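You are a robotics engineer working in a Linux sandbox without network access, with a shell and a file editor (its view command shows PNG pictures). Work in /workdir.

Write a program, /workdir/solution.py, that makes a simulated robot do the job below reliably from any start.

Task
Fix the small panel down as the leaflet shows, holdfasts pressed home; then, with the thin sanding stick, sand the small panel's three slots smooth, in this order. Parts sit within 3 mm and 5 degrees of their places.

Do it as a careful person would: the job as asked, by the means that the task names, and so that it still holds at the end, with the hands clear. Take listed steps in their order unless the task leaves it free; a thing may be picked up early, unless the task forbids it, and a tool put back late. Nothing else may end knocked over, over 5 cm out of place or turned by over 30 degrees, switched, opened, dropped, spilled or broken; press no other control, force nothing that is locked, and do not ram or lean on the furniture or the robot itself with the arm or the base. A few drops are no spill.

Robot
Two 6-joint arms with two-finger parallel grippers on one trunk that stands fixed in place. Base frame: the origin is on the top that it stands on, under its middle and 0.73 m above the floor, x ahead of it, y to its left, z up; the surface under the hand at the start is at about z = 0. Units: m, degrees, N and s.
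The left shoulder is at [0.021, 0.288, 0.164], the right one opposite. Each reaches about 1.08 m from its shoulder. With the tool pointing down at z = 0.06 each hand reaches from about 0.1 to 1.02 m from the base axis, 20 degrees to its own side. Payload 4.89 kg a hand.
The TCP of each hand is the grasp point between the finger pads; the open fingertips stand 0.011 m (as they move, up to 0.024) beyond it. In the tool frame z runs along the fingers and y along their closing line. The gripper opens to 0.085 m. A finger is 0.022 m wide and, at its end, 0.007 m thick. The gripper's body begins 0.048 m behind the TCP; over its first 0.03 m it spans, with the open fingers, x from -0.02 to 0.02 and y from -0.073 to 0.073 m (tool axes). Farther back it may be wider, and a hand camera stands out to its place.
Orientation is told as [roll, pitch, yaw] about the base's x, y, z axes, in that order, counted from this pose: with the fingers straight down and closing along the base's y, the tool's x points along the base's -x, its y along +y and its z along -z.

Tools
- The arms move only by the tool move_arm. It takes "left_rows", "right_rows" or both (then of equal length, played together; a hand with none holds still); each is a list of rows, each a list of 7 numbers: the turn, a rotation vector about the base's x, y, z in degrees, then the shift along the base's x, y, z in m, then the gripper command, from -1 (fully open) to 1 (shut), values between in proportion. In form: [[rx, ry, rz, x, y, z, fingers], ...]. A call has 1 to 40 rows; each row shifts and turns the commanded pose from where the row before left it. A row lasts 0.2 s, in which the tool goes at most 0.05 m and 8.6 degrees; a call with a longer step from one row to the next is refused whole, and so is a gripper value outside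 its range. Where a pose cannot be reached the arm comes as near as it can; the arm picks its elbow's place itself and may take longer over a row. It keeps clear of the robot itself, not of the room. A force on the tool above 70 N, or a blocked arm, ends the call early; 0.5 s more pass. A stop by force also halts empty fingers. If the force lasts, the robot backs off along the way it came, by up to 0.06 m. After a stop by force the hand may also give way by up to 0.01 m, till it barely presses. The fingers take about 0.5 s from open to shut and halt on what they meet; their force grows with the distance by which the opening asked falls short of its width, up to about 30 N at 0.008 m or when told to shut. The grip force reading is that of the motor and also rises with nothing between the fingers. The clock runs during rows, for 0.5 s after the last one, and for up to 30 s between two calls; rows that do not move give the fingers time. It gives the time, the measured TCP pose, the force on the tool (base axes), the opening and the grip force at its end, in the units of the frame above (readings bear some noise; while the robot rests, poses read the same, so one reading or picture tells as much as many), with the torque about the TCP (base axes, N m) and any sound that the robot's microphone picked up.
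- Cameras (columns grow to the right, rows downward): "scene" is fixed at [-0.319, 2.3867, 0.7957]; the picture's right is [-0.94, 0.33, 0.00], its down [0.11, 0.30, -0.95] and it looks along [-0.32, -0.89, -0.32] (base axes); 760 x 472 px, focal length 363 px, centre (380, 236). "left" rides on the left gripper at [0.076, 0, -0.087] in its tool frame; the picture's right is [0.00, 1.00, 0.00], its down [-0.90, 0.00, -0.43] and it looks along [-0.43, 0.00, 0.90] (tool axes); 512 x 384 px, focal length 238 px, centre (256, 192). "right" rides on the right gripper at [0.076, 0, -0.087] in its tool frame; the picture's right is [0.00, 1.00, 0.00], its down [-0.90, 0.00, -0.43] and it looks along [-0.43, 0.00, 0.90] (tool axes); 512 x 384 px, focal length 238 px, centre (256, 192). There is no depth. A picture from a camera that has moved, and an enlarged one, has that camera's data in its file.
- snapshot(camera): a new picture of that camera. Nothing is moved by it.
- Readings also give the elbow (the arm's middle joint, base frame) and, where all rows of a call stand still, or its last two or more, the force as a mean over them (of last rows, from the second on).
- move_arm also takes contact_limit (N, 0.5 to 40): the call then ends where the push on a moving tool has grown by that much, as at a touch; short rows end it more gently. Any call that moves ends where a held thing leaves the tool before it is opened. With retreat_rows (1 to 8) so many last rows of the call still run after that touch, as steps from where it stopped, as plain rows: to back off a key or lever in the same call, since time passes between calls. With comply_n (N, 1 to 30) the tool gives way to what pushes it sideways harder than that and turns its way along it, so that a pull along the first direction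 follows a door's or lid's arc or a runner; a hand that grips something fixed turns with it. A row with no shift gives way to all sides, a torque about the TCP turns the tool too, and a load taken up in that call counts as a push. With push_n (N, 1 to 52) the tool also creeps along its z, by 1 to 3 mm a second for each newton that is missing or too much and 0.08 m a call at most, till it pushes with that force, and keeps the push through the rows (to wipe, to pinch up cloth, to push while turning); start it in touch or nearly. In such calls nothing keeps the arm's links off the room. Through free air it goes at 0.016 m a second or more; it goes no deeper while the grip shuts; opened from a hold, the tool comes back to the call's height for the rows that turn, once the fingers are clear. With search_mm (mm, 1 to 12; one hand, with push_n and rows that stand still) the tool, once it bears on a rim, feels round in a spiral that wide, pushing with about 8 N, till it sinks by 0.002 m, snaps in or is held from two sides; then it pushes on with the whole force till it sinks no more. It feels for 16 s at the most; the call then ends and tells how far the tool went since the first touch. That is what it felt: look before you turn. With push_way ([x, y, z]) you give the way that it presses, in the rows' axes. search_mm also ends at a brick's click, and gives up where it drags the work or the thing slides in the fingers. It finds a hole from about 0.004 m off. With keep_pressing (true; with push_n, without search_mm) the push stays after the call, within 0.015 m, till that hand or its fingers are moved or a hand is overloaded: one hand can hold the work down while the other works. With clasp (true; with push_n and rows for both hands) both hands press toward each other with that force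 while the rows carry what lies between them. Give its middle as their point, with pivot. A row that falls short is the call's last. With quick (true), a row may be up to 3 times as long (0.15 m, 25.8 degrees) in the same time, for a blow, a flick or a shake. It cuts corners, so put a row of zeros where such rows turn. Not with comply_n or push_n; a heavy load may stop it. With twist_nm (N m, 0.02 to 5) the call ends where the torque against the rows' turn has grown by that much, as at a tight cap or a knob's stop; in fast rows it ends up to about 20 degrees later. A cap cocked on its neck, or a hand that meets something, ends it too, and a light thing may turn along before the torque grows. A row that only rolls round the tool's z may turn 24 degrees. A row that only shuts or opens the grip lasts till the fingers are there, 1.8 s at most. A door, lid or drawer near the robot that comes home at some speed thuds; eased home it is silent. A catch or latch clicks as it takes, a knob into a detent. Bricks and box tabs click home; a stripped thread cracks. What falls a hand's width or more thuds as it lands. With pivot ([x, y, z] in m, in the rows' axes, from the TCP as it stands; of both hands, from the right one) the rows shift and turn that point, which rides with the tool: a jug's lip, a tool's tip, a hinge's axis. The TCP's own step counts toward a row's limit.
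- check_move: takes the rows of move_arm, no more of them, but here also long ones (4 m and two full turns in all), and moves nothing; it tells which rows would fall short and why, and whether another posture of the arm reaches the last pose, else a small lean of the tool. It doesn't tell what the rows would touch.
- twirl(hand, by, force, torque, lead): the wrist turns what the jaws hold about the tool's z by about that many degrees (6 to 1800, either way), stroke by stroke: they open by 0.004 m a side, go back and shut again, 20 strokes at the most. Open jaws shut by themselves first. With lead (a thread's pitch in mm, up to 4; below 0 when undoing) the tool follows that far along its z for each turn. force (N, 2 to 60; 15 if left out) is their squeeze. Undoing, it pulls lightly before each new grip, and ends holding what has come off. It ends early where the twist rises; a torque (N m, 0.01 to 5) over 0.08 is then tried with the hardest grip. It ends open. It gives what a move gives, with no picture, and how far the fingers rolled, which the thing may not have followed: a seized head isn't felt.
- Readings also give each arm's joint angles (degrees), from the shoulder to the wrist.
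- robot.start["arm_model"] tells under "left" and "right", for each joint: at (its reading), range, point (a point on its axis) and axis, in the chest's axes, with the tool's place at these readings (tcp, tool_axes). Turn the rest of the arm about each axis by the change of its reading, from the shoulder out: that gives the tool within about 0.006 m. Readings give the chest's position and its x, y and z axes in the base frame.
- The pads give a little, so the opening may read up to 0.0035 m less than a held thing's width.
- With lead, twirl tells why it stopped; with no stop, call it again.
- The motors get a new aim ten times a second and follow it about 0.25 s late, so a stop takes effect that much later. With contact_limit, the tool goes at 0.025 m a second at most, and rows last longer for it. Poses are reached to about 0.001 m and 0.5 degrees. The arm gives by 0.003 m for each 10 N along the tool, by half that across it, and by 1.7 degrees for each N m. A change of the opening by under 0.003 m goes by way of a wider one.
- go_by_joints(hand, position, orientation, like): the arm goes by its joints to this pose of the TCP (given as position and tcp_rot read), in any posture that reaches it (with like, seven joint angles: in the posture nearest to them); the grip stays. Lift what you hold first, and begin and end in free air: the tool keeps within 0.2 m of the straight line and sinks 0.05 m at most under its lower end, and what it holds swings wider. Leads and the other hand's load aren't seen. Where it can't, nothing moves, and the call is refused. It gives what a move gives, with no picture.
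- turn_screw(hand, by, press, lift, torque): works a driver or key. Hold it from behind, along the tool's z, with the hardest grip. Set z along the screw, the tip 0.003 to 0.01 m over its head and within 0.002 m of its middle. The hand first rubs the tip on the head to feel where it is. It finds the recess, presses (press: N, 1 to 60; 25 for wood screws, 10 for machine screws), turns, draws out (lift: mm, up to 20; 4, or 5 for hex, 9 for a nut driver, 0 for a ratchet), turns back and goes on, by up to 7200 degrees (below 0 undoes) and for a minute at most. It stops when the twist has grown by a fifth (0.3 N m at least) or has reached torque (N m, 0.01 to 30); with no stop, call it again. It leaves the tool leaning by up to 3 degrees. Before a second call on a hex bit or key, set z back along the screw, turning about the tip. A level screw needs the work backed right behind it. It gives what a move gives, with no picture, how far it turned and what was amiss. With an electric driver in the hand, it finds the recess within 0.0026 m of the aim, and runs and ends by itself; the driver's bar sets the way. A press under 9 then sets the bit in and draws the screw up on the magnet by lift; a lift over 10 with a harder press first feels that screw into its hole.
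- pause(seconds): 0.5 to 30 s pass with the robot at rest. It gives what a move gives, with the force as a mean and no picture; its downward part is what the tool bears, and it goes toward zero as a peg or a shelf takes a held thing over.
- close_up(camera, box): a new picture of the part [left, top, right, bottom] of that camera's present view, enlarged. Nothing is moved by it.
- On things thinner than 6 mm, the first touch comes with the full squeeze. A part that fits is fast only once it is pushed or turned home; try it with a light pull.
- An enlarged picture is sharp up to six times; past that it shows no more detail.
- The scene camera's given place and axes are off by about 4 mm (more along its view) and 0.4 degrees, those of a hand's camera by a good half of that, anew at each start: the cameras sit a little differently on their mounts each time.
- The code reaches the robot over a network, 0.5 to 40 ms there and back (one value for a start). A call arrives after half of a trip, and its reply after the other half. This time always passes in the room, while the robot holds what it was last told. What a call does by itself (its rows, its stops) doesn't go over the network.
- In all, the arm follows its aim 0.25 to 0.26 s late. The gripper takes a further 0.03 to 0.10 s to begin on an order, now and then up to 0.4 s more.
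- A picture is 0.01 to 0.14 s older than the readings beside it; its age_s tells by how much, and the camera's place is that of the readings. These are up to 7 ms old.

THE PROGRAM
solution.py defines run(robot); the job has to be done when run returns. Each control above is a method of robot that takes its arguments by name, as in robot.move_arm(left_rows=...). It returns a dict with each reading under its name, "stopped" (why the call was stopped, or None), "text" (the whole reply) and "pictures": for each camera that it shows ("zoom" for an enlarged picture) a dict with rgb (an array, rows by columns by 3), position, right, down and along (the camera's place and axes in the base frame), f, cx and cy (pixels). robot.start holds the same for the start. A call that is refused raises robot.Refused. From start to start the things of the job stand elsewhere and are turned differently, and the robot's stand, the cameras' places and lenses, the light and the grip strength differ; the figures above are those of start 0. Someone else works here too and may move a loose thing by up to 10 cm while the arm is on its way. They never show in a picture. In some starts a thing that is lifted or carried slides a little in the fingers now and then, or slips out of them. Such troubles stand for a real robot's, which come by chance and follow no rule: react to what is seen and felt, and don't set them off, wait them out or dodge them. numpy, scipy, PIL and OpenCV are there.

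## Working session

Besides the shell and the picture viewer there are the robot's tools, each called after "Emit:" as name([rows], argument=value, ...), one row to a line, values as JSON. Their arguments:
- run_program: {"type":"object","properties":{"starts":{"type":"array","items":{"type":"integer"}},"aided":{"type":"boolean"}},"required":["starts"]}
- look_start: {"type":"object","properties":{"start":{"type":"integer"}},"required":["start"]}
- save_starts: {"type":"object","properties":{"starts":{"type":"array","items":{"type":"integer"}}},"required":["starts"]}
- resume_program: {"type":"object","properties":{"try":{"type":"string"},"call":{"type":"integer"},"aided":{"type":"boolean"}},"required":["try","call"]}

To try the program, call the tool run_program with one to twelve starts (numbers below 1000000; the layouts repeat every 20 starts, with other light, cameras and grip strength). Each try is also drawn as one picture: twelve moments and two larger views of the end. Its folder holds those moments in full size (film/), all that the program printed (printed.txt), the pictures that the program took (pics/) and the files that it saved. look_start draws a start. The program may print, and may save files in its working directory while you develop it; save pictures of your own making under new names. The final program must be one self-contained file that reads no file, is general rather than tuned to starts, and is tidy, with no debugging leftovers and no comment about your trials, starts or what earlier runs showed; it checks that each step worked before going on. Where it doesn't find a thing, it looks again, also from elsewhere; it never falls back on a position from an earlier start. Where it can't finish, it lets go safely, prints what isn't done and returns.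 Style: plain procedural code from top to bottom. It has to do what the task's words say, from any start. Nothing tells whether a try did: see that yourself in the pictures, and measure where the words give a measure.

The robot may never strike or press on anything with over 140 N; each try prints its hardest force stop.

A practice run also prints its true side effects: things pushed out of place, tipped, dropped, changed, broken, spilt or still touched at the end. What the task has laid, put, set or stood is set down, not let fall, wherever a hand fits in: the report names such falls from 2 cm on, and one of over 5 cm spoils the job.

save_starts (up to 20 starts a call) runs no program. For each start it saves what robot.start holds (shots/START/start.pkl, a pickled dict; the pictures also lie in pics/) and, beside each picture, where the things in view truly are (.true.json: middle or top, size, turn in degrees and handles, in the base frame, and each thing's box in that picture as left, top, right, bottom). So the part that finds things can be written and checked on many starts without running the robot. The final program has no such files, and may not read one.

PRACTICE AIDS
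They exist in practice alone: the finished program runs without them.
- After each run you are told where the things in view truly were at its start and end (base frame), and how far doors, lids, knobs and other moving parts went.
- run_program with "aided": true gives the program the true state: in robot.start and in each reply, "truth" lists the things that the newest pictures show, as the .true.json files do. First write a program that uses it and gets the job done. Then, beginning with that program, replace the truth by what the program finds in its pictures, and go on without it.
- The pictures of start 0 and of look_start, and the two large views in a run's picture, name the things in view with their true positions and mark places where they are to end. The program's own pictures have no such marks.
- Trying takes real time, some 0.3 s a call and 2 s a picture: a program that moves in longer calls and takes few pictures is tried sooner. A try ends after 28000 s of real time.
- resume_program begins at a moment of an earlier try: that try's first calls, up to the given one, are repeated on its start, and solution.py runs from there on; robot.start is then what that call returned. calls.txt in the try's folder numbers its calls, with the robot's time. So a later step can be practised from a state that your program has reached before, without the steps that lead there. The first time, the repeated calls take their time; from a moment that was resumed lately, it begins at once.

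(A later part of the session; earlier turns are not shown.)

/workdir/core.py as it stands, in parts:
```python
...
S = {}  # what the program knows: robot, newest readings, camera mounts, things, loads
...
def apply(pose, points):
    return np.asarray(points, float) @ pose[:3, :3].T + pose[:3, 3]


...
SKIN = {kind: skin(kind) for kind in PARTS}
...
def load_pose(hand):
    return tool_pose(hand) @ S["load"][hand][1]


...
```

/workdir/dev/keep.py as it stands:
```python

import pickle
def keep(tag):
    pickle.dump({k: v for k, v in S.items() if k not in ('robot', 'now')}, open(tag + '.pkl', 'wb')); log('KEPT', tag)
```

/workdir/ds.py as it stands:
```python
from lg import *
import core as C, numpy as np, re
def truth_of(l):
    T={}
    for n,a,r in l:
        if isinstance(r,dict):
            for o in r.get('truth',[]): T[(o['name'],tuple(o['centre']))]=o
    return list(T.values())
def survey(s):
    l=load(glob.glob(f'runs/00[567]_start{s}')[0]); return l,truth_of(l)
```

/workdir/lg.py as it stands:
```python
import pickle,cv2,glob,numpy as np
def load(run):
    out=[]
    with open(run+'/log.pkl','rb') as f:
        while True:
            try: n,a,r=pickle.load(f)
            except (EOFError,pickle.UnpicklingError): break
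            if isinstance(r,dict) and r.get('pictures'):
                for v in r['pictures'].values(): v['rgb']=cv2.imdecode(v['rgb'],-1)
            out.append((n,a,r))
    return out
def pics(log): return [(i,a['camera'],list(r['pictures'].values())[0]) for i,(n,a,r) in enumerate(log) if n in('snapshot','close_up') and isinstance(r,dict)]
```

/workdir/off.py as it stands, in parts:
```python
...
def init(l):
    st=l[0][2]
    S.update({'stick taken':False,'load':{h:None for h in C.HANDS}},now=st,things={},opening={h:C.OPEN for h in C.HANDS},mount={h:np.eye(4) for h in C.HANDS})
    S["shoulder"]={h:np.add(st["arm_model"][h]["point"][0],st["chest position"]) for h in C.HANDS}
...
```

```bash
cd /workdir && ./lv.sh 027_start34 372 384 all; ./lv.sh 027_start40 340 352 all; cat t45.py; cat dev/rec.py; cat lv.sh
```

```text
[372] right 4 {} [0.4809 0.0093 0.1176] F [-0.2 -0.1 -0.6] w 0.0237 
[373] right 3 {} [0.4827 0.0065 0.1181] F [-0.7 -0.3 -0.4] w 0.0237 
[374] right 3 {} [0.4827 0.0072 0.1182] F [0.4 0.2 0.4] w 0.0237 
[375] right 3 {} [0.4817 0.0073 0.1179] F [-0.9 0.6 0.7] w 0.0237 
[376] right 3 {} [0.4832 0.0062 0.118 ] F [ 0.9 0.6 -1.1] w 0.0237 
[378] right 22 {'contact_limit': 4.0} [0.4848 0.0085 0.0246] F [-0.2 -0.2 -0.4] w 0.0237 ['the right forearm leant on something, up to 21 N']
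[379] right 3 {} [0.4842 0.009 0.0252] F [-0.9 0.7 0.4] w 0.0237 ['the right forearm leant on something, up to 52 N', 'hardest press of base, trunk or arm so far: 52 N']
[380] right 3 {} [0.4839 0.0088 0.0264] F [ 0.7 -0.2 0.3] w 0.0237 ['the right forearm leant on something, up to 77 N', 'hardest press of base, trunk or arm so far: 76 N', 'stops so far: 1', 'stopped in row 2 right hand:
[380] TROUBLE the right hand was stopped: stopped in row 2 right hand: the arm was blocked forearm on something outside
[381] left 4 {} [0.397 0.4807 0.4023] F [ 0.5 -0.6 0.9] w 0.085 ['the right forearm leant on something, up to 12 N', 'hardest press of base, trunk or arm so far: 76 N', 'stops so far: 1']
[382] right 4 {} [0.4858 0.0093 0.0269] F [6.4 1.5 2.7] w 0.0327 ['the right forearm leant on something, up to 24 N', 'hardest press of base, trunk or arm so far: 76 N', 'stops so far: 1']
[341] left 5 {} [0.4146 0.1978 0.1647] F [-1.1 -0.4 0. ] w 0.0 
[342] left 3 {} [0.4117 0.1953 0.1644] F [-0.1 0. -0.4] w 0.0 
[343] left 3 {} [0.4134 0.1947 0.1638] F [ 0.1 -0.4 -0.3] w 0.0 
[344] left 3 {} [0.4121 0.1952 0.1648] F [ 0. -0.3 0.1] w 0.0 
[346] left 7 {'contact_limit': 4.0} [0.4116 0.1953 0.153 ] F [-0.2 0.3 0.1] w 0.0 ['heard: snap', "stopped in row 5 left hand: contact's line, as far along as the tool got"]
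[347] left 10 {'push_n': 30} [0.4121 0.1951 0.1523] F [-8.1 2.5 29.2] w 0.0 
[349] left 4 {} [0.4124 0.195 0.1524] F [ 0.6 -0.5 1.5] w 0.0 ['stops so far: 1, the hardest at 70 N', 'stopped in row 2 left hand: the force on the tool passed its limit at 70 N the readings are from after the stop']
[349] TROUBLE the left hand was stopped: stopped in row 2 left hand: the force on the tool passed its limit at 70 N the readings are from after the stop
[350] left 4 {} [0.4124 0.195 0.1524] F [ 0.5 0.1 -0.7] w 0.0249 ['stops so far: 1, the hardest at 70 N']
from off import *
import sys
for a in sys.argv[1:]:
    run,i,h=a.split(':'); i=int(i); l=load('runs/'+run); init(l)
    j=max(k for k in range(i) if isinstance(l[k][2],dict) and 'S' in l[k][2]); S.update(l[j][2]['S']); S['now']=l[i][2]
    p=C.tool_pose(h); o,inn,ok=C.arm_balls(h,p,C.grip_width(h)); n0=len(C.gripper_balls(.02)); print(a,l[i][2][h+'_joint angles'],'elbow',l[i][2][h+'_elbow'],o[-1])
    for n,q in S['things'].items():
        d=C.depth_outside(C.kind_of(n),C.apply(C.inverse(q),o[n0:,:3]))-o[n0:,3]
        if d.min()<0.06: print('  ',n,q[:3,3],'ball',d.argmin(),o[n0+d.argmin()],round(d.min(),3))
    print([(t['name'],t['centre'],t['yaw'],t['tilt']) for t in l[i][2].get('truth',[]) if 'stick' in t['name'] or 'stand' in t['name']])


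import pickle as _pk, time as _time, traceback as _tb
class _Rec:
    def __init__(s, robot):
        s.r = robot; s.start = robot.start; s.Refused = robot.Refused; s.f = open('log.pkl', 'wb'); s.n = 0
        s.put('start', {}, robot.start)
    def put(s, name, a, r):
        r = dict(r) if isinstance(r, dict) else r
        if isinstance(r, dict) and r.get('pictures'):
            r['pictures'] = {k: dict(v, rgb=cv2.imencode('.png', v['rgb'])[1]) for k, v in r['pictures'].items()}
        if name in ('snapshot', 'close_up') and isinstance(r, dict): r['S'] = {k: v for k, v in S.items() if k not in ('robot', 'now')}
        _pk.dump((name, a, r), s.f); s.f.flush()
    def __getattr__(s, name):
        def f(**a):
            s.n += 1
            try: r = getattr(s.r, name)(**a)
            except s.r.Refused as e:
                s.put(name, a, 'REFUSED ' + str(e)); raise
            s.put(name, a, r); return r
        return f
_logf = []
def log(*a):
    if not _logf: _logf.append(open('dev.txt', 'w'))
    np.set_printoptions(precision=4, suppress=True, linewidth=200)
    print('[%s]' % getattr(S.get('robot'), 'n', ''), *a, file=_logf[0], flush=True)
_run = run
def run(robot):
    try: _run(_Rec(robot))
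    except Exception:
        log(_tb.format_exc()); print('CRASH', _tb.format_exc()[-300:])
#!/bin/bash
# lv.sh run_start from [to] [all]: log view without plain moves
f=$(ls -d /workdir/runs/$1* | head -1)/dev.txt
awk -F'[][]' -v a=$2 -v b=${3:-99999} '{if ($0 ~ /^\[[0-9]+\]/) n=$2} n>=a && n<=b' $f | if [ -z "$4" ]; then grep -v "guess\|\] travel\|confirm\|\] things" | grep -v "^.[0-9]*.  *\(left\|right\) [0-9]* {.*} .*w [0-9.]* *$"; else cat; fi | sed 's/array//g;s/np.float64//g;s/; the commanded pose[^'"'"']*//;s/the force on the tool changed by as much as was asked/contact/;s/  */ /g;s/[()]//g' | cut -c1-220
```

```bash
cd /workdir && cat off.py; python3 - <<'E'
from off import *
l=load('runs/027_start40')
for i in range(344,352):
    n,a,r=l[i]
    print(i,n,{k:(np.round(v,4).tolist() if 'rows' in k else v) for k,v in a.items()})
    print(r['text'] if isinstance(r,dict) else r)
    print()
E
```

```text
from lg import *
import core as C, numpy as np, time
from ds import truth_of
from core import S
np.set_printoptions(precision=4,suppress=True,linewidth=200)
def init(l):
    st=l[0][2]
    S.update({'stick taken':False,'load':{h:None for h in C.HANDS}},now=st,things={},opening={h:C.OPEN for h in C.HANDS},mount={h:np.eye(4) for h in C.HANDS})
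    S["shoulder"]={h:np.add(st["arm_model"][h]["point"][0],st["chest position"]) for h in C.HANDS}
def prepared(l,only=None):
    out={}
    for i,(n,a,r) in enumerate(l):
        if not isinstance(r,dict): continue
        if 'left_position' in r: S['now']=r
        if n in('snapshot','close_up') and (only is None or i in only):
            raw=list(r['pictures'].values())[0]; p=C.prepare(a['camera'],raw); p['rgb']=raw['rgb']; p['tool']={h:C.tool_pose(h) for h in C.HANDS}; out[i]=p
    return out
def draw(p,items,k=2,reach=0.0025,mask=True):
    im=p['rgb'].copy()
    if mask: im[p['free']<0.99]=(im[p['free']<0.99]*0.7+[0,0,70]).astype(np.uint8)
    im=cv2.resize(im,None,fx=k,fy=k,interpolation=cv2.INTER_CUBIC)
    for kind,pose in items:
        pts,n,e,cl,sc=C.find_edges(kind,pose,p,reach)
        if not len(pts): continue
        uv=C.project(p,C.apply(pose,pts))
        for a,b,c in zip(uv,e,cl):
            a=tuple(np.rint((a+.5)*k-.5).astype(int)); b=tuple(np.rint((b+.5)*k-.5).astype(int))
            if c: cv2.line(im,a,b,(255,255,0),1)
            cv2.circle(im,a,1,(0,255,0) if c else (255,0,0),-1)
    return im
def survey(s):
    l=load(glob.glob(f'runs/00[567]_start{s}')[0]); init(l); return list(prepared(l).values()),truth_of(l)
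def mounts_from(run):
    import re
    t=[x for x in open(run+'/dev.txt') if '] board' in x][0]
    a=[np.array(eval(m)) for m in re.findall(r'array\((\[[^]]*\])\)',t)]
    S['mount']={h:C.shift(*a[2*k+1])@C.turn(*a[2*k]) for k,h in enumerate(C.HANDS)}
def at(l,i,*more):
    """state as of picture call i; gives prepared pictures"""
    if 'S' in l[i][2]: S.update(pickle.loads(pickle.dumps(l[i][2]['S'])))
    return list(prepared(l[:max((i,)+more)+1],{i,*more}).values())
344 move_arm {'left_rows': [[0.0007, 0.2, -0.2096, -0.0005, 0.0008, 0.0008, 1.0], [0.0, 0.0, 0.0, 0.0, 0.0, 0.0, 1.0], [0.0, 0.0, 0.0, 0.0, 0.0, 0.0, 1.0]]}
clock: 487.2
left_position: [0.4121, 0.1952, 0.1648]
left_tcp_rot: [-0.5, -0.1, -0.6]
left_contact_force: [0.0, -0.3, 0.1]
left_mean force: [-0.32, -0.13, 0.21]
left_wrist_torque: [-0.01, 0.01, 0.0]
left_grip_width: 0.0
left_finger_force: 25.5
left_joint angles: [13.6, -7.3, 0.0, 124.5, 117.4, 89.6, 13.0]
left_elbow: [0.0083, 0.4258, 0.5877]
right_position: [0.4179, 0.0325, 0.2088]
right_tcp_rot: [-0.3, 46.1, -90.3]
right_contact_force: [-0.2, -0.5, 0.0]
right_mean force: [-0.3, -0.41, 0.11]
right_wrist_torque: [-0.02, 0.02, 0.02]
right_grip_width: 0.0853
right_finger_force: 0.1
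right_joint angles: [20.6, 4.5, 0.0, 124.3, 148.8, 47.5, 118.7]
right_elbow: [0.0909, -0.4031, 0.5881]
left joints allow a turn about the tool's z of: [180.0, -160.0]
chest position: [-0.0001, -0.0001, 0.164]
chest axes: [[1.0, 0.0, 0.0], [0.0, 1.0, 0.0], [0.0, 0.0, 1.0]]

345 check_move {'left_rows': [[0.1002, 0.0192, 0.0582, 0.0002, 0.0001, -0.004, 1.0], [0.1002, 0.0192, 0.0582, 0.0002, 0.0001, -0.004, 1.0], [0.1002, 0.0192, 0.0582, 0.0002, 0.0001, -0.004, 1.0], [0.1002, 0.0192, 0.0582, 0.0002, 0.0001, -0.004, 1.0], [0.1002, 0.0192, 0.0582, 0.0002, 0.0001, -0.004, 1.0]]}
every row is in reach

346 move_arm {'left_rows': [[0.1002, 0.0192, 0.0582, 0.0002, 0.0001, -0.004, 1.0], [0.1002, 0.0192, 0.0582, 0.0002, 0.0001, -0.004, 1.0], [0.1002, 0.0192, 0.0582, 0.0002, 0.0001, -0.004, 1.0], [0.1002, 0.0192, 0.0582, 0.0002, 0.0001, -0.004, 1.0], [0.1002, 0.0192, 0.0582, 0.0002, 0.0001, -0.004, 1.0], [0.0, 0.0, 0.0, 0.0, 0.0, 0.0, 1.0], [0.0, 0.0, 0.0, 0.0, 0.0, 0.0, 1.0]], 'contact_limit': 4.0}
clock: 488.8
left_position: [0.4116, 0.1953, 0.153]
left_tcp_rot: [0.0, -0.2, -0.6]
left_contact_force: [-0.2, 0.3, 0.1]
left_wrist_torque: [0.02, -0.01, -0.01]
left_grip_width: 0.0
left_finger_force: 24.9
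left_joint angles: [13.9, -6.4, 0.0, 125.7, 119.5, 90.1, 13.3]
left_elbow: [0.0112, 0.4273, 0.5868]
right_position: [0.4178, 0.0325, 0.2088]
right_tcp_rot: [-0.3, 46.1, -90.3]
right_contact_force: [0.0, -0.1, -0.2]
right_wrist_torque: [0.01, 0.01, -0.04]
right_grip_width: 0.0853
right_finger_force: 0.0
right_joint angles: [20.6, 4.5, 0.0, 124.3, 148.8, 47.5, 118.7]
right_elbow: [0.0909, -0.4031, 0.5881]
left joints allow a turn about the tool's z of: [180.0, -160.0]
chest position: [-0.0001, -0.0001, 0.164]
chest axes: [[1.0, 0.0, 0.0], [0.0, 1.0, 0.0], [0.0, 0.0, 1.0]]
heard: snap
stopped in row 5 (left hand): the force on the tool changed by as much as was asked; the commanded pose now lies on the row's line, as far along as the tool got

347 move_arm {'left_rows': [[0.0, 0.0, 0.0, 0.0, 0.0, 0.0, 1.0], [0.0, 0.0, 0.0, 0.0, 0.0, 0.0, 1.0], [0.0, 0.0, 0.0, 0.0, 0.0, 0.0, 1.0], [0.0, 0.0, 0.0, 0.0, 0.0, 0.0, 1.0], [0.0, 0.0, 0.0, 0.0, 0.0, 0.0, 1.0], [0.0, 0.0, 0.0, 0.0, 0.0, 0.0, 1.0], [0.0, 0.0, 0.0, 0.0, 0.0, 0.0, 1.0], [0.0, 0.0, 0.0, 0.0, 0.0, 0.0, 1.0], [0.0, 0.0, 0.0, 0.0, 0.0, 0.0, 1.0], [0.0, 0.0, 0.0, 0.0, 0.0, 0.0, 1.0]], 'push_n': 30}
clock: 491.3
left_position: [0.4121, 0.1951, 0.1523]
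left_tcp_rot: [0.2, -0.2, -0.2]
left_contact_force: [-8.1, 2.5, 29.2]
left_mean force: [-7.05, 2.03, 26.64]
left_wrist_torque: [0.02, 0.11, 0.04]
left_grip_width: 0.0
left_finger_force: 23.0
left_joint angles: [14.0, -6.2, 0.0, 125.7, 119.6, 90.2, 13.7]
left_elbow: [0.0158, 0.4255, 0.584]
right_position: [0.4178, 0.0325, 0.209]
right_tcp_rot: [-0.3, 46.1, -90.3]
right_contact_force: [-0.1, 0.9, -0.2]
right_mean force: [-0.01, 0.12, -0.05]
right_wrist_torque: [-0.01, 0.0, 0.04]
right_grip_width: 0.0853
right_finger_force: 0.1
right_joint angles: [20.6, 4.5, 0.0, 124.3, 148.8, 47.5, 118.7]
right_elbow: [0.0909, -0.4031, 0.5881]
left joints allow a turn about the tool's z of: [180.0, -160.0]
chest position: [-0.0001, -0.0001, 0.164]
chest axes: [[1.0, 0.0, 0.0004], [0.0, 1.0, 0.0002], [-0.0004, -0.0002, 1.0]]

348 check_move {'left_rows': [[0.0, 0.0, 0.0, 0.0, 0.0, 0.0075, 1.0], [0.0, 0.0, 0.0, 0.0, 0.0, 0.0075, 1.0]]}
every row is in reach

349 move_arm {'left_rows': [[0.0, 0.0, 0.0, 0.0, 0.0, 0.0075, 1.0], [0.0, 0.0, 0.0, 0.0, 0.0, 0.0075, 1.0], [0.0, 0.0, 0.0, 0.0, 0.0, 0.0, 1.0], [0.0, 0.0, 0.0, 0.0, 0.0, 0.0, 1.0]]}
clock: 492.2
left_position: [0.4124, 0.195, 0.1524]
left_tcp_rot: [0.2, -0.2, -0.2]
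left_contact_force: [0.6, -0.5, 1.5]
left_wrist_torque: [0.02, -0.01, 0.0]
left_grip_width: 0.0
left_finger_force: 23.3
left_joint angles: [14.0, -6.2, 0.0, 125.6, 119.6, 90.2, 13.7]
left_elbow: [0.0158, 0.4255, 0.584]
right_position: [0.4177, 0.0327, 0.2088]
right_tcp_rot: [-0.3, 46.1, -90.3]
right_contact_force: [-1.1, 0.0, 0.5]
right_wrist_torque: [0.0, 0.02, 0.02]
right_grip_width: 0.0853
right_finger_force: 0.1
right_joint angles: [20.6, 4.5, 0.0, 124.3, 148.8, 47.5, 118.7]
right_elbow: [0.0909, -0.4031, 0.5881]
left joints allow a turn about the tool's z of: [180.0, -160.0]
chest position: [-0.0001, -0.0001, 0.164]
chest axes: [[1.0, 0.0, 0.0], [0.0, 1.0, 0.0], [0.0, 0.0, 1.0]]
stops so far: 1, the hardest at 70 N
stopped in row 2 (left hand): the force on the tool passed its limit at 70 N (the readings are from after the stop); the commanded pose is now the measured one

350 move_arm {'left_rows': [[0.0, 0.0, 0.0, 0.0, 0.0, 0.0, 0.4118], [0.0, 0.0, 0.0, 0.0, 0.0, 0.0, 0.4118], [0.0, 0.0, 0.0, 0.0, 0.0, 0.0, 0.4118], [0.0, 0.0, 0.0, 0.0, 0.0, 0.0, 0.4118]]}
clock: 493.7
left_position: [0.4124, 0.195, 0.1524]
left_tcp_rot: [0.1, -0.2, -0.2]
left_contact_force: [0.5, 0.1, -0.7]
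left_mean force: [-0.04, 0.15, 0.48]
left_wrist_torque: [0.01, 0.04, -0.03]
left_grip_width: 0.0249
left_finger_force: 0.1
left_joint angles: [14.0, -6.2, 0.0, 125.6, 119.6, 90.2, 13.7]
left_elbow: [0.0158, 0.4255, 0.584]
right_position: [0.4178, 0.0325, 0.2088]
right_tcp_rot: [-0.3, 46.1, -90.3]
right_contact_force: [0.4, -1.3, 0.0]
right_mean force: [0.15, -0.12, 0.11]
right_wrist_torque: [-0.02, 0.0, 0.01]
right_grip_width: 0.0853
right_finger_force: 0.0
right_joint angles: [20.6, 4.5, 0.0, 124.3, 148.8, 47.5, 118.7]
right_elbow: [0.0909, -0.4031, 0.5881]
left joints allow a turn about the tool's z of: [180.0, -160.0]
chest position: [-0.0001, -0.0001, 0.164]
chest axes: [[1.0, 0.0, 0.0], [0.0, 1.0, 0.0], [0.0, 0.0, 1.0]]
stops so far: 1, the hardest at 70 N

351 check_move {'left_rows': [[0.0, 0.0, 0.0, -0.0003, -0.0002, 0.09, 0.4118]]}
every row is in reach
```

```bash
cd /workdir && ls runs | sed 's/_.*//' | sort | uniq -c | tail -15; grep -l "passed its limit" runs/*/dev.txt | wc -l; grep -h "passed its limit" runs/*/dev.txt | grep -v TROUBLE | cut -c1-150; echo; grep -c "push_n': 30" runs/*/dev.txt | awk -F: '{s+=$2} END {print s}'; grep -h "snap" runs/01[5-9]*/dev.txt runs/02*/dev.txt | grep -o "{[^}]*}" | sort | uniq -c; grep -h "leant on" runs/01[5-9]*/dev.txt runs/02*/dev.txt | wc -l; grep -c "leant on" runs/01[5-9]*/dev.txt runs/02*/dev.txt | grep -v ":0"
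```

```text
      1 012
      1 013
      1 014
      1 015
      1 016
      3 017
     12 018
     12 019
     12 020
     12 021
     12 022
      2 023
      1 025
      1 026
     12 027
2
[863]     right 4 {} [ 0.1978 -0.0923  0.0882] F [  97.5   72.6 -128.5] w 0.0111 ['the right forearm leant on something, up to 1023 N', 'hardest press
[349]     left 4 {} [0.4124 0.195  0.1524] F [ 0.6 -0.5  1.5] w 0.0 ['stops so far: 1, the hardest at 70 N', 'stopped in row 2 (left hand): the force 

119
      6 {'contact_limit': 10.0}
    103 {'contact_limit': 4.0}
      2 {'push_n': 30}
      1 {}
25
runs/018_start14/dev.txt:7
runs/018_start15/dev.txt:4
runs/020_start15/dev.txt:2
runs/021_start15/dev.txt:2
runs/025_start30/dev.txt:2
runs/027_start30/dev.txt:2
runs/027_start34/dev.txt:6
```

```bash
cd /workdir && grep -H "leant on" runs/01[5-9]*/dev.txt runs/02*/dev.txt | sed 's/array//g' | cut -c1-210 | head -60; python3 t45.py 027_start34:378:right 027_start34:376:right; python3 - <<'E'
from off import *
l=load('runs/027_start34')
print(l[0][2]['arm_model']['right'])
E
```

```text
runs/018_start14/dev.txt:[370]     right 21 {'contact_limit': 4.0} [0.4835 0.0073 0.025 ] F [-0.6  0.   0. ] w 0.0226 ['the right forearm leant on something, up to 11 N']
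runs/018_start14/dev.txt:[371]     right 3 {} [0.4843 0.0071 0.0243] F [ 0.5 -0.2  1. ] w 0.0226 ['the right forearm leant on something, up to 19 N']
runs/018_start14/dev.txt:[372]     right 3 {} [0.4831 0.0069 0.0246] F [0.4 0.9 1.4] w 0.0226 ['the right forearm leant on something, up to 24 N']
runs/018_start14/dev.txt:[373]     right 3 {} [0.4828 0.007  0.0244] F [ 2.1 -0.3  7.9] w 0.023 ['the right forearm leant on something, up to 20 N']
runs/018_start14/dev.txt:[374]     right 3 {} [0.4833 0.0076 0.0243] F [-0.2 -1.   7.8] w 0.0227 ['the right forearm leant on something, up to 33 N', 'hardest press of base, trunk or arm so far: 32 N']
runs/018_start14/dev.txt:[376]     right 4 {} [0.4841 0.007  0.0247] F [ 2.7 -1.   9.9] w 0.0136 ['the right forearm leant on something, up to 28 N', 'hardest press of base, trunk or arm so far: 32 N']
runs/018_start14/dev.txt:[377]     right 5 {} [0.4811 0.0063 0.0533] F [-0.5 -0.1 -1.5] w 0.0136 ['the right forearm leant on something, up to 11 N', 'hardest press of base, trunk or arm so far: 32 N']
runs/018_start15/dev.txt:[93]     right 5 {} [ 0.1244 -0.2767  0.0737] F [ 2.4 -1.  -7.1] w 0.0594 ['the right upper arm leant on something, up to 10 N']
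runs/018_start15/dev.txt:[96]     right 21 {} [ 0.3144 -0.015   0.1239] F [-0.1 -0.1 -3.1] w 0.0592 ['the right upper arm leant on something, up to 5 N']
runs/018_start15/dev.txt:[105]     right 10 {} [ 0.3983 -0.0169  0.1112] F [ 0.  -0.7  0.1] w 0.0739 ['the right wrist leant on something, up to 5 N']
runs/018_start15/dev.txt:[106]     right 4 {} [ 0.3983 -0.0169  0.1111] F [0.2 0.4 1. ] w 0.0849 ['the right wrist leant on something, up to 5 N']
runs/020_start15/dev.txt:[96]     right 5 {} [ 0.1257 -0.2758  0.0727] F [ 3.7 -1.6 -7.1] w 0.06 ['the right upper arm leant on something, up to 10 N']
runs/020_start15/dev.txt:[99]     right 21 {} [ 0.3136 -0.0142  0.1191] F [ 0.2  0.2 -2.6] w 0.06 ['the right upper arm leant on something, up to 6 N']
runs/021_start15/dev.txt:[97]     right 5 {} [ 0.127  -0.2758  0.0732] F [ 1.  -0.4 -7.9] w 0.0593 ['the right upper arm leant on something, up to 14 N']
runs/021_start15/dev.txt:[100]     right 21 {} [ 0.3137 -0.0148  0.1222] F [ 0.8  0.1 -2.6] w 0.0593 ['the right upper arm leant on something, up to 5 N']
runs/025_start30/dev.txt:[863]     right 4 {} [ 0.1978 -0.0923  0.0882] F [  97.5   72.6 -128.5] w 0.0111 ['the right forearm leant on something, up to 1023 N', 'hardest press of base, trunk or arm so far: 923 
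runs/025_start30/dev.txt:[865]     right 33 {} [ 0.4382 -0.4002  0.4691] F [ 0.2  0.4 -0.3] w 0.0853 ['the right forearm leant on something, up to 1127 N', 'hardest press of base, trunk or arm so far: 1010 N', 
runs/027_start30/dev.txt:[177]     left 17 {} [ 0.1994 -0.2001  0.1077] F [ 5.7  4.1 -7.2] w 0.0561 ['the right upper arm leant on something, up to 9 N']
runs/027_start30/dev.txt:[179]     left 17 {'contact_limit': 6.0} [ 0.1983 -0.2015  0.0734] F [ 0.1  0.6 -3.3] w 0.0561 ['the right upper arm leant on something, up to 8 N', "stopped in row 10 (left hand): the 
runs/027_start34/dev.txt:[378]     right 22 {'contact_limit': 4.0} [0.4848 0.0085 0.0246] F [-0.2 -0.2 -0.4] w 0.0237 ['the right forearm leant on something, up to 21 N']
runs/027_start34/dev.txt:[379]     right 3 {} [0.4842 0.009  0.0252] F [-0.9  0.7  0.4] w 0.0237 ['the right forearm leant on something, up to 52 N', 'hardest press of base, trunk or arm so far: 52 N']
runs/027_start34/dev.txt:[380]     right 3 {} [0.4839 0.0088 0.0264] F [ 0.7 -0.2  0.3] w 0.0237 ['the right forearm leant on something, up to 77 N', 'hardest press of base, trunk or arm so far: 76 N', 'stops s
runs/027_start34/dev.txt:[381]     left 4 {} [0.397  0.4807 0.4023] F [ 0.5 -0.6  0.9] w 0.085 ['the right forearm leant on something, up to 12 N', 'hardest press of base, trunk or arm so far: 76 N', 'stops so 
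runs/027_start34/dev.txt:[382]     right 4 {} [0.4858 0.0093 0.0269] F [6.4 1.5 2.7] w 0.0327 ['the right forearm leant on something, up to 24 N', 'hardest press of base, trunk or arm so far: 76 N', 'stops so f
runs/027_start34/dev.txt:[385]     right 20 {'contact_limit': 15.0} [0.4815 0.0086 0.115 ] F [ 0.7 -0.1  0.3] w 0.0335 ['the right forearm leant on something, up to 7 N', 'hardest press of base, trunk or arm so
027_start34:378:right [32.4, 28.8, 0.0, 104.7, 133.3, 90.1, -42.9] elbow [0.2318, -0.3047, 0.5346] [ 0.2327 -0.3102  0.5365  0.042 ]
   stick [ 0.4578 -0.1797  0.0088] ball 8 [ 0.4799 -0.1685  0.267   0.044 ] 0.014
[('thin sanding stick', [0.457, -0.18, 0.108], -3.0, 90), ('tool stand', [0.434, -0.252, 0.025], -99.0, 0)]
027_start34:376:right [32.2, 20.6, 0.0, 100.3, 120.8, 89.7, -43.1] elbow [0.1845, -0.3345, 0.5637] [ 0.1865 -0.3403  0.5618  0.042 ]
[('thin sanding stick', [0.457, -0.18, 0.108], 56.0, 90), ('tool stand', [0.434, -0.252, 0.025], -99.0, 0)]
{'at': [-12.95, -4.97, 0.0, 96.57, 91.6, 90.0, -12.95], 'range': [[-170.0, 170.0], [-95.0, 112.0], [0.0, 0.0], [2.0, 164.0], [-66.0, 273.0], [-170.0, 170.0], [-175.0, 175.0]], 'point': [[0.06, -0.42, 0.0], [0.0909, -0.2855, 0.0], [0.0909, -0.2855, 0.0], [0.0257, -0.4049, 0.4234], [0.4076, -0.4928, 0.4125], [0.4361, -0.369, 0.4125], [0.5335, -0.3914, 0.3125]], 'axis': [[0.0, 0.0, 1.0], [0.2242, 0.9746, 0.0], [0.0, 0.0, 0.0], [0.2242, 0.9746, 0.0], [-0.2242, -0.9746, 0.0], [-0.9746, 0.2242, 0.0001], [-0.0001, 0.0, -1.0]], 'slides': [False, False, False, False, False, False, False], 'tcp': [0.5335, -0.3914, 0.1704], 'tool_axes': [[-1.0, 0.0, 0.0001], [0.0, 1.0, 0.0], [-0.0001, 0.0, -1.0]]}
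```

```bash
cd /workdir && python3 t45.py 018_start15:105:right 018_start14:370:right 018_start15:93:right 027_start30:177:right 027_start30:177:left; ./lv.sh 018_start15 88 107 all; cat fake.py; ls runs/027_start34 runs/027_start34/film
```

```text
018_start15:105:right [24.1, 40.8, 0.0, 77.1, 55.5, 66.6, 12.3] elbow [0.3113, -0.2996, 0.4868] [ 0.3132 -0.307   0.4863  0.042 ]
   leaflet 2 [0.6658 0.1429 0.    ] ball 2 [ 0.6443 -0.0253  0.227   0.044 ] -0.005
   stick [ 0.5227 -0.1281  0.0084] ball 4 [ 0.5775 -0.0421  0.2973  0.043 ] 0.046
[('thin sanding stick', [0.522, -0.129, 0.108], 56.0, 90), ('tool stand', [0.498, -0.201, 0.025], -99.0, 0)]
018_start14:370:right [31.9, 28.6, 0.0, 104.8, 132.6, 88.8, -43.3] elbow [0.2255, -0.3058, 0.5371] [ 0.2324 -0.3126  0.5372  0.042 ]
   stick [ 0.4568 -0.181   0.009 ] ball 8 [ 0.4813 -0.173   0.2681  0.044 ] 0.015
[('thin sanding stick', [0.456, -0.18, 0.108], 18.0, 90), ('tool stand', [0.431, -0.251, 0.025], -101.0, 0)]
018_start15:93:right [0.9, -4.8, 0.0, 144.6, 82.3, 88.1, 1.2] elbow [0.0256, -0.4125, 0.5898] [ 0.0249 -0.4207  0.5877  0.042 ]
[('thin sanding stick', [0.522, -0.129, 0.108], 56.0, 90), ('tool stand', [0.498, -0.201, 0.025], -99.0, 0)]
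027_start30:177:right [-29.1, -16.0, 0.0, 93.7, 68.1, 95.4, -29.0] elbow [-0.0407, -0.3575, 0.5725] [-0.042  -0.3629  0.5725  0.042 ]
[('thin sanding stick', [0.454, -0.155, 0.108], 64.0, 90), ('tool stand', [0.441, -0.229, 0.025], -91.0, 0)]
027_start30:177:left [46.6, 28.4, 0.0, 102.7, 112.9, 37.9, -21.9] elbow [0.1948, 0.269, 0.5388] [0.1992 0.2732 0.5376 0.042 ]
   stick [ 0.4533 -0.1543  0.0088] ball 2 [ 0.3914 -0.0903  0.266   0.044 ] 0.013
[('thin sanding stick', [0.454, -0.155, 0.108], 64.0, 90), ('tool stand', [0.441, -0.229, 0.025], -91.0, 0)]
[88] right 21 {'contact_limit': 4.0} [ 0.1249 -0.2784 0.046 ] F [-0.4 -0.2 -0.1] w 0.074 
[89] right 3 {} [ 0.1228 -0.276 0.0472] F [-0.6 -0.7 0.1] w 0.074 
[90] right 3 {} [ 0.1243 -0.2771 0.0471] F [-0.5 0.2 -0.3] w 0.074 
[91] before closing 0.92
[92] right 4 {} [ 0.1248 -0.2765 0.0477] F [2. 0.1 3.2] w 0.0594 
[93] right 5 {} [ 0.1244 -0.2767 0.0737] F [ 2.4 -1. -7.1] w 0.0594 ['the right upper arm leant on something, up to 10 N']
[94] in hand block 0.81 [-0.5895, -6.1188, 1.1616], [ 0.0068, 0.0013, -0.0044]
[95] travel right [ 0.3154 -0.0129 0.1225] margin 0.03 rows 19 top 0.22000000000000003 ends 0.014069212705072729 0.04014418277512967
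[96] right 21 {} [ 0.3144 -0.015 0.1239] F [-0.1 -0.1 -3.1] w 0.0592 ['the right upper arm leant on something, up to 5 N']
[97] in hand block 0.85 [ 0.2042, -0.6411, 0.9226], [-0.0015, 0.0009, 0.0003]
[98] right 3 {} [ 0.3178 -0.0134 0.1041] F [-0.6 -0.1 -3.2] w 0.0592 
[99] right 3 {} [ 0.3186 -0.0136 0.1053] F [ 0.8 0. -2.9] w 0.0592 
[100] right 3 {} [ 0.3171 -0.0136 0.106 ] F [ 0.2 0.2 -2.6] w 0.0592 
[101] right 3 {} [ 0.3172 -0.0133 0.1042] F [ 0.8 0.1 -2.6] w 0.0592 
[102] right 9 {'contact_limit': 10.0} [ 0.3181 -0.0133 0.077 ] F [ 1.6 0.9 -3.8] w 0.0592 ["stopped in row 8 right hand: contact's line, as far along as the tool got"]
[102] lowered [-0.7569, -0.3131, 0.0977], [ 0.001 , -0.0003, -0.0002]
[103] right 7 {'push_n': 15, 'push_way': [0, 0, -1]} [ 0.3183 -0.0134 0.0761] F [-0.4 2.1 10.2] w 0.0592 
[103] pushed [-1.1289, -0.6888, 0.1177], [ 0.0015, -0.0007, -0.0011]
[104] right 4 {} [ 0.3182 -0.0134 0.0761] F [ 0.6 -0.2 0.2] w 0.0739 
[105] right 10 {} [ 0.3983 -0.0169 0.1112] F [ 0. -0.7 0.1] w 0.0739 ['the right wrist leant on something, up to 5 N']
[106] right 4 {} [ 0.3983 -0.0169 0.1111] F [0.2 0.4 1. ] w 0.0849 ['the right wrist leant on something, up to 5 N']
[107] check block 0.94 [-0.0004, -0.0003, -0.058 ], [ 0.0002, -0. , -0. ]
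[107] STEP 'move_aside', ['holdfast'],
[107] grasp 'holdfast', 'left', [-0.0032, 0.001 , -1. ], [-0.0015, 0.0189, 0.072 ], 0.034 0.0106
import os; os.environ['OMP_NUM_THREADS']='1'
from off import *
import sys, traceback
from scipy.spatial.transform import Rotation as R
start=load('runs/005_start0')[0][2]
class Fake:
    Refused=type('Refused',(Exception,),{})
    def __init__(s):
        s.start=start; s.now={k:v for k,v in start.items() if k.startswith(('left','right'))}; s.now.update(stopped=None,text=''); s.rows=0
    def check_move(s,**a): return {}
    def move_arm(s,**a):
        n=dict(s.now); n['stopped']=None
        for h in C.HANDS:
            for r in a.get(h+'_rows',[]):
                s.rows+=1
                assert np.linalg.norm(r[:3])<=8.6 and np.linalg.norm(r[3:6])<=0.05,r
                n[h+'_position']=np.add(n[h+'_position'],r[3:6])
                n[h+'_tcp_rot']=(R.from_rotvec(r[:3],degrees=True)*R.from_euler('xyz',n[h+'_tcp_rot'],degrees=True)).as_euler('xyz',degrees=True)
                n[h+'_grip_width']=max(0.0425*(1-r[6]),s.hold.get(h,0) if r[6]>0.99 else 0)
        s.now=n; return n
    hold={}
C.look=lambda *a:None
C.fit=lambda name,pose,*a,**k:(pose,0.9)
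C.survey=lambda:resettle()
def resettle():
    for n in C.named('block'):
        p=S['things'][n]
        if C.top_face(p) or not C.upright(p,20):
            f=C.top_face(p); m=C.apply(p,(0,0,.025)); z={0:.025,90:.028,180:.039,270:.028}[f]; notes.append('face%d'%f)
            S['things'][n]=C.shift(m[0],m[1],z)@C.turn(z=C.heading(p))@C.turn(x=-f)@C.shift(z=-.025)
            assert C.top_face(S['things'][n])==f
    for h in C.HANDS: C.park(h)
C.fibres=lambda *a:0
sq=C.squeeze
def squeeze(h,n,p): Fake.hold[h]=C.BLOCK_WIDTH[C.top_face(p)] if 'block' in n else C.WIDTH[C.kind_of(n)]; sq(h,n,p)
C.squeeze=squeeze
C.press_home=lambda *a:None
def press(hand,name):
    notes.append('P%.0f'%(1000*C.clearance(hand,S['things'][name]@C.HEAD_GRASP['holdfast'],0.036,[name]))); return True
C.holds_fast=press
g=C.guarded
def lower(hand,target,height,limit=0): C.line_up(hand,target); return 0
C.lower=lower
def guarded(hand,goal,limit=0,step=0):
    if S['load'][hand]:
        z=C.apply(goal@S['load'][hand][1],C.SKIN[C.kind_of(S['load'][hand][0])])[:,2].min()
        if z<0: goal=C.shift(z=-z)@goal
    else:
        b=C.gripper_balls(C.grip_width(hand)); z=(C.apply(goal,b[:,:3])[:,2]-b[:,3]).min()
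        if z<0: r=g(hand,C.shift(z=-z)@goal); S['now']['stopped']='touch'; return r-z
    return g(hand,goal)
C.guarded=guarded
V='-v' in sys.argv
def log(*a):
    if V and a[0].strip(): print(*a)
    if a[0]=='STEP' and a[1]: notes.append('|'+a[1][0].replace('set_','')[:4])
    if a[0]=='grasp' and sys._getframe(2).f_code.co_name!='take': return
    if a[0]=='grasp' and a[1]: notes.append('%s%d/%.0f'%(a[1][1][0],np.degrees(np.arccos(min(1,-a[1][2][2]))),a[2]*1000))
    if a[0]=='grasp' and not a[1]: notes.append('NONE')
    if a[0]=='travel' and a[4]<0.03: notes.append('m%d'%(a[4]*1000))
    if a[0]=='travel' and S['load'][a[1]] and a[8]>0.315: notes.append('^%d'%(a[8]*100))
    if a[0] in('slide','lay down'): notes.append(a[0].upper())
    if a[0]=='meeting': notes.append('M%d'%(a[1][2]*100))
    if a[0]=='watch' and abs(a[2][1])!=90: notes.append('w%d'%a[2][1])
C.log=log
for s in [int(a) for a in sys.argv[1:] if a[0]!='-']:
    notes=[]; t=time.time(); r=Fake(); C.begin(r)
    S['things']=pickle.load(open(f'v/things{s}.pkl','rb'))[0]; S['things']['stick']=C.stick_home(S['things']['stand'])
    if '-t' in sys.argv:
        p=S['things']['block']; f=[90,180,270][s%3]; S['things']['block']=p@C.shift(z={90:.028,180:.039,270:.028}[f])@C.turn(x=-f)@C.shift(z=-.025); notes.append('T%d'%f)
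    try:
        for h in C.HANDS: C.park(h)
        C.work(); notes.append('OK')
    except C.Trouble as e: notes.append('TROUBLE '+str(e)+' in '+' '.join(f.name for f in traceback.extract_tb(e.__traceback__)[2:]))
    print(s,' '.join(notes),'%.0fs'%(time.time()-t),flush=True)
runs/027_start34:
calls.txt
dev.txt
film
film.png
log.pkl
pics
printed.txt
solution.py

runs/027_start34/film:
00_0s.png
01_36s.png
02_116s.png
03_168s.png
04_245s.png
05_346s.png
06_539s.png
07_748s.png
08_924s.png
09_1082s.png
10_1344s.png
11_1494s.png
```

```bash
cd /workdir && cat build.sh sub.py; ./build.sh dev/keep.py dev/rec.py; (python3 fake.py 0 1 2 3 4 5 6 7 8 9 > v/fk_a.txt 2>&1 & python3 fake.py 10 11 13 14 15 16 17 18 19 > v/fk_b.txt 2>&1; wait); cat v/fk_a.txt v/fk_b.txt; grep -h "\] travel" runs/02[127]*/dev.txt | awk '$NF<0.003' | wc -l;  grep -h "\] travel" runs/02[127]*/dev.txt | wc -l; grep -H "\] travel" runs/02[17]*/dev.txt | awk '$NF<0.0' | cut -c1-170 | head -30
```

```text
#!/bin/bash
# usage: build.sh [dev tail files...]   (no tails: final program, log lines stripped)
cd /workdir; cat src/*.py > core.py
if [ $# -eq 0 ]; then grep -v '^ *log(' core.py > solution.py; else cat core.py "$@" > solution.py; fi
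echo 'log = lambda *a: None' >> core.py
python3 -c "import solution"
def sub(f,a,b,n=1):
    f='/workdir/'+f; s=open(f).read(); assert a in s,(f,a); open(f,'w').write(s.replace(a,b) if n==0 else s.replace(a,b,n))
def between(f,a,b,new):
    f='/workdir/'+f; s=open(f).read(); i=s.index(a); j=s.index(b,i+1) if b else len(s); open(f,'w').write(s[:i]+new+s[j:])
0 |part r0/18 |part r0/19 |part l14/15 |hold r0/19 M8 P19 |hold l0/1 r15/-6 M8 m15 P19 |sand r0/19 |insp OK 23s
1 |part r0/14 |part r0/19 |part l15/15 |hold l1/18 M10 P19 |hold r29/11 M10 P19 |sand r0/19 |insp OK 14s
2 |part r0/19 |part r29/13 |part l15/15 |hold r30/11 M10 P19 |hold r30/-9 r9/-12 M8 P19 |sand r0/19 |insp OK 35s
3 |part r0/19 |part r29/-2 |part l15/15 |hold r0/19 M8 P19 |hold r9/15 M8 P19 |sand r0/18 |insp OK 11s
4 |move r0/18 LAY DOWN |part r14/12 |part r15/16 |part l0/17 |hold r1/19 M8 P19 |hold r0/9 r0/8 M8 P19 |sand r0/18 |insp OK 17s
5 |part r0/19 |part r58/6 LAY DOWN |part r0/13 |part l0/19 |hold r0/2 M8 P19 |hold r1/1 r0/1 M8 P19 |sand r0/19 |insp OK 56s
6 |part r14/17 |part r15/14 |part l0/19 |hold r0/17 M8 P19 |hold r14/14 M8 P19 |sand r0/19 |insp OK 10s
7 |move r0/15 LAY DOWN |part l0/19 |part r14/17 |part l0/19 |hold r0/18 M8 P19 |hold r0/18 M8 P19 |sand r0/18 |insp OK 10s
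8 |move r3/9 LAY DOWN |part l0/19 |part r30/-2 |part l0/10 |hold r0/19 r0/17 M8 P19 |hold r28/-14 r0/15 M8 P19 |sand r0/18 |insp OK 64s
9 |part r0/19 |part r14/17 |part l15/15 |hold r0/18 M8 P19 |hold r0/6 M8 P19 |sand r0/19 |insp OK 11s
10 |part r0/19 |part r15/17 |part l0/19 |hold r0/18 M8 P19 |hold r0/18 M8 P19 |sand r0/19 |insp OK 8s
11 |part r0/19 |part r0/19 |move r28/-4 LAY DOWN |part l0/18 |hold r0/19 M10 P19 |hold r12/11 M8 P19 |sand r0/19 |insp OK 25s
13 |part r0/14 |part r14/17 |part l0/18 |hold r0/19 M8 P19 |hold r0/18 M8 P19 |sand r0/19 |insp OK 10s
14 |part r15/10 |part r0/19 |part l0/13 |hold r15/10 r0/10 M8 P19 |hold r1/-5 l0/-5 M8 P19 |sand r0/19 |insp OK 46s
15 |part r0/19 |part r57/-4 |move l15/14 LAY DOWN |part l0/19 |hold r0/19 M8 P19 |hold r0/19 M8 P19 |sand r0/18 |insp OK 12s
16 |part r0/17 |part r15/11 |part l0/19 |hold r0/19 M8 P19 |hold l0/18 M13 P19 |sand r0/19 |insp w75 OK 11s
17 |part r0/19 |part r15/17 |part l0/19 |hold l0/18 M13 P19 |hold r0/18 M8 P19 |sand r0/19 |insp OK 7s
18 |part r0/19 |part r14/17 |part l0/19 |hold r0/19 l0/17 M8 P19 |hold r14/-4 M8 P19 |sand r0/18 |insp OK 24s
19 |part r0/19 |part r44/5 |part l0/18 |hold r0/18 M8 P19 |hold l0/13 M8 P19 |sand r0/19 |insp OK 13s
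9
3049
runs/021_start3/dev.txt:[631] travel left [0.3125 0.1303 0.1473] margin 0.015 rows 2 top 0.1473045080530898 ends -0.004281757300062056 -0.004203454061902173
runs/021_start3/dev.txt:[700] travel left [0.3156 0.0631 0.1448] margin 0.03 rows 51 top 0.22000000000000003 ends 0.047707483111775265 -0.004203454061902173
runs/021_start3/dev.txt:[773] travel left [0.3156 0.1305 0.1448] margin 0.03 rows 17 top 0.19 ends 0.051125441500066406 -0.004203454061902145
runs/021_start3/dev.txt:[844] travel left [0.3166 0.063  0.1448] margin 0.03 rows 51 top 0.22000000000000003 ends 0.04896725675816406 -0.004203454061902118
runs/021_start3/dev.txt:[917] travel left [0.3162 0.1306 0.1455] margin 0.03 rows 17 top 0.19 ends 0.051146958874378395 -0.004203454061902118
runs/021_start3/dev.txt:[987] travel left [0.3161 0.1305 0.1445] margin 0.03 rows 17 top 0.19 ends 0.052612400713782405 -0.004203454061902145
runs/021_start3/dev.txt:[1058] travel left [0.3164 0.1304 0.1451] margin 0.03 rows 17 top 0.19 ends 0.05101133801243797 -0.004203454061902145
runs/027_start30/dev.txt:[176] travel left [ 0.199  -0.2012  0.1103] margin 0.03 rows 15 top 0.14028527741479205 ends 0.05335700635717737 -0.014359022427253081
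```

```bash
cd /workdir && cat > t46.py <<'E'
from off import *
import sys
for a in sys.argv[1:]:
    run,i,j,h=a.split(':'); i=int(i); j=int(j); l=load('runs/'+run); init(l)
    while not(isinstance(l[j][2],dict) and 'S' in l[j][2]): j+=1
    S.update(l[j][2]['S']); S['now']=l[i][2]
    p=C.load_pose(h); pts=np.vstack([C.apply(p,C.SKIN['block'])])
    q=np.radians(S['now']['right_joint angles'][0]); f=np.array([np.cos(q),np.sin(q),0]); inw=np.array([-np.sin(q),np.cos(q),0])
    loc=(pts-S['shoulder']['right'])@np.column_stack([f,inw,[0,0,1]])
    print(a,S['now']['right_joint angles'][:2],[(t['name'],t['centre'],t['yaw'],t['tilt']) for t in l[j][2].get('truth',[]) if 'block' in t['name']], C.apply(p,(0,0,.025)))
    d=np.linalg.norm(loc-[0,0.138,0],axis=1); k=np.argsort(d)[:3]; print(' to upper axis start',d[k],loc[k].tolist())
    m=(loc[:,1]<0.225); d=np.hypot(loc[m,0],loc[m,2]); k=np.argsort(d)[:3]; print(' radial',d[k],loc[m][k].round(3).tolist())
E
python3 t46.py 018_start15:93:97:right 020_start15:96:100:right 021_start15:97:101:right 027_start30:177:170:left
```

```text
018_start15:93:97:right [0.9, -4.8] [('bearer block', [0.315, 0.206, 0.057], 90.0, 0), ('bearer block', [0.311, -0.013, 0.104], -89.0, 2)] [ 0.1279 -0.2755  0.0464]
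 to upper axis start [0.0881 0.0892 0.0893] [[0.02650955395969645, 0.12899806205036368, -0.08348626860249189], [0.031168924242999416, 0.1276239533516756, -0.08292361094175912], [0.02635794919078295, 0.11999964241554982, -0.08341237631711051]]
 radial [0.0875 0.0876 0.0886] [[0.026, 0.12, -0.083], [0.027, 0.129, -0.083], [0.031, 0.128, -0.083]]
020_start15:96:100:right [1.2, -4.5] [('bearer block', [0.315, 0.206, 0.057], 90.0, 0), ('bearer block', [0.311, -0.012, 0.1], -90.0, 1)] [ 0.1297 -0.2738  0.0463]
 to upper axis start [0.0885 0.0895 0.0898] [[0.029063297665465847, 0.13081444352278465, -0.08333108522232127], [0.028858762593430246, 0.12181791408357318, -0.08318747653975361], [0.03371602948736621, 0.129417107917275, -0.08277070178665497]]
 radial [0.0881 0.0883 0.0894] [[0.029, 0.122, -0.083], [0.029, 0.131, -0.083], [0.034, 0.129, -0.083]]
021_start15:97:101:right [1.2, -4.6] [('bearer block', [0.315, 0.206, 0.057], 90.0, 0), ('bearer block', [0.31, -0.013, 0.103], -89.0, 1)] [ 0.1298 -0.2743  0.0464]
 to upper axis start [0.0888 0.0899 0.09  ] [[0.029080597581494914, 0.13010276020218023, -0.08350602748447367], [0.028878865396767137, 0.1211055401594687, -0.08340940642737563], [0.033731908318974525, 0.1287041792047837, -0.08293702009168631]]
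 radial [0.0883 0.0884 0.0895] [[0.029, 0.121, -0.083], [0.029, 0.13, -0.084], [0.034, 0.129, -0.083]]Traceback (most recent call last):
  File "/workdir/t46.py", line 7, in <module>
    p=C.load_pose(h); pts=np.vstack([C.apply(p,C.SKIN['block'])])
  File "/workdir/core.py", line 291, in load_pose
    return tool_pose(hand) @ S["load"][hand][1]
                             ~~~~~~~~~~~~~~~^^^
TypeError: 'NoneType' object is not subscriptable
```

```bash
cd /workdir && ls runs/018_start15/film runs/018_start15/pics | head -40; grep -n "" runs/018_start15/calls.txt | sed -n 88,98p
```

```text
runs/018_start15/film:
00_0s.png
01_26s.png
02_92s.png
03_118s.png
04_153s.png
05_194s.png
06_272s.png
07_336s.png
08_420s.png
09_522s.png
10_721s.png
11_809s.png

runs/018_start15/pics:
000_left.json
000_left.png
000_right.json
000_right.png
000_scene.json
000_scene.png
010_left.json
010_left.png
014_left.json
014_left.png
017_left.json
017_left.png
023_right.json
023_right.png
026_right.json
026_right.png
030_right.json
030_right.png
033_right.json
033_right.png
037_zoom.json
037_zoom.png
041_zoom.json
041_zoom.png
044_zoom.json
88:88 152.5 s move_arm
89:89 153.6 s move_arm
90:90 154.8 s move_arm
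91:91 154.8 s snapshot
92:92 156.4 s move_arm
93:93 157.9 s move_arm
94:94 157.9 s snapshot
95:95 158.4 s check_move
96:96 163.1 s move_arm
97:97 163.1 s snapshot
98:98 164.3 s move_arm
```

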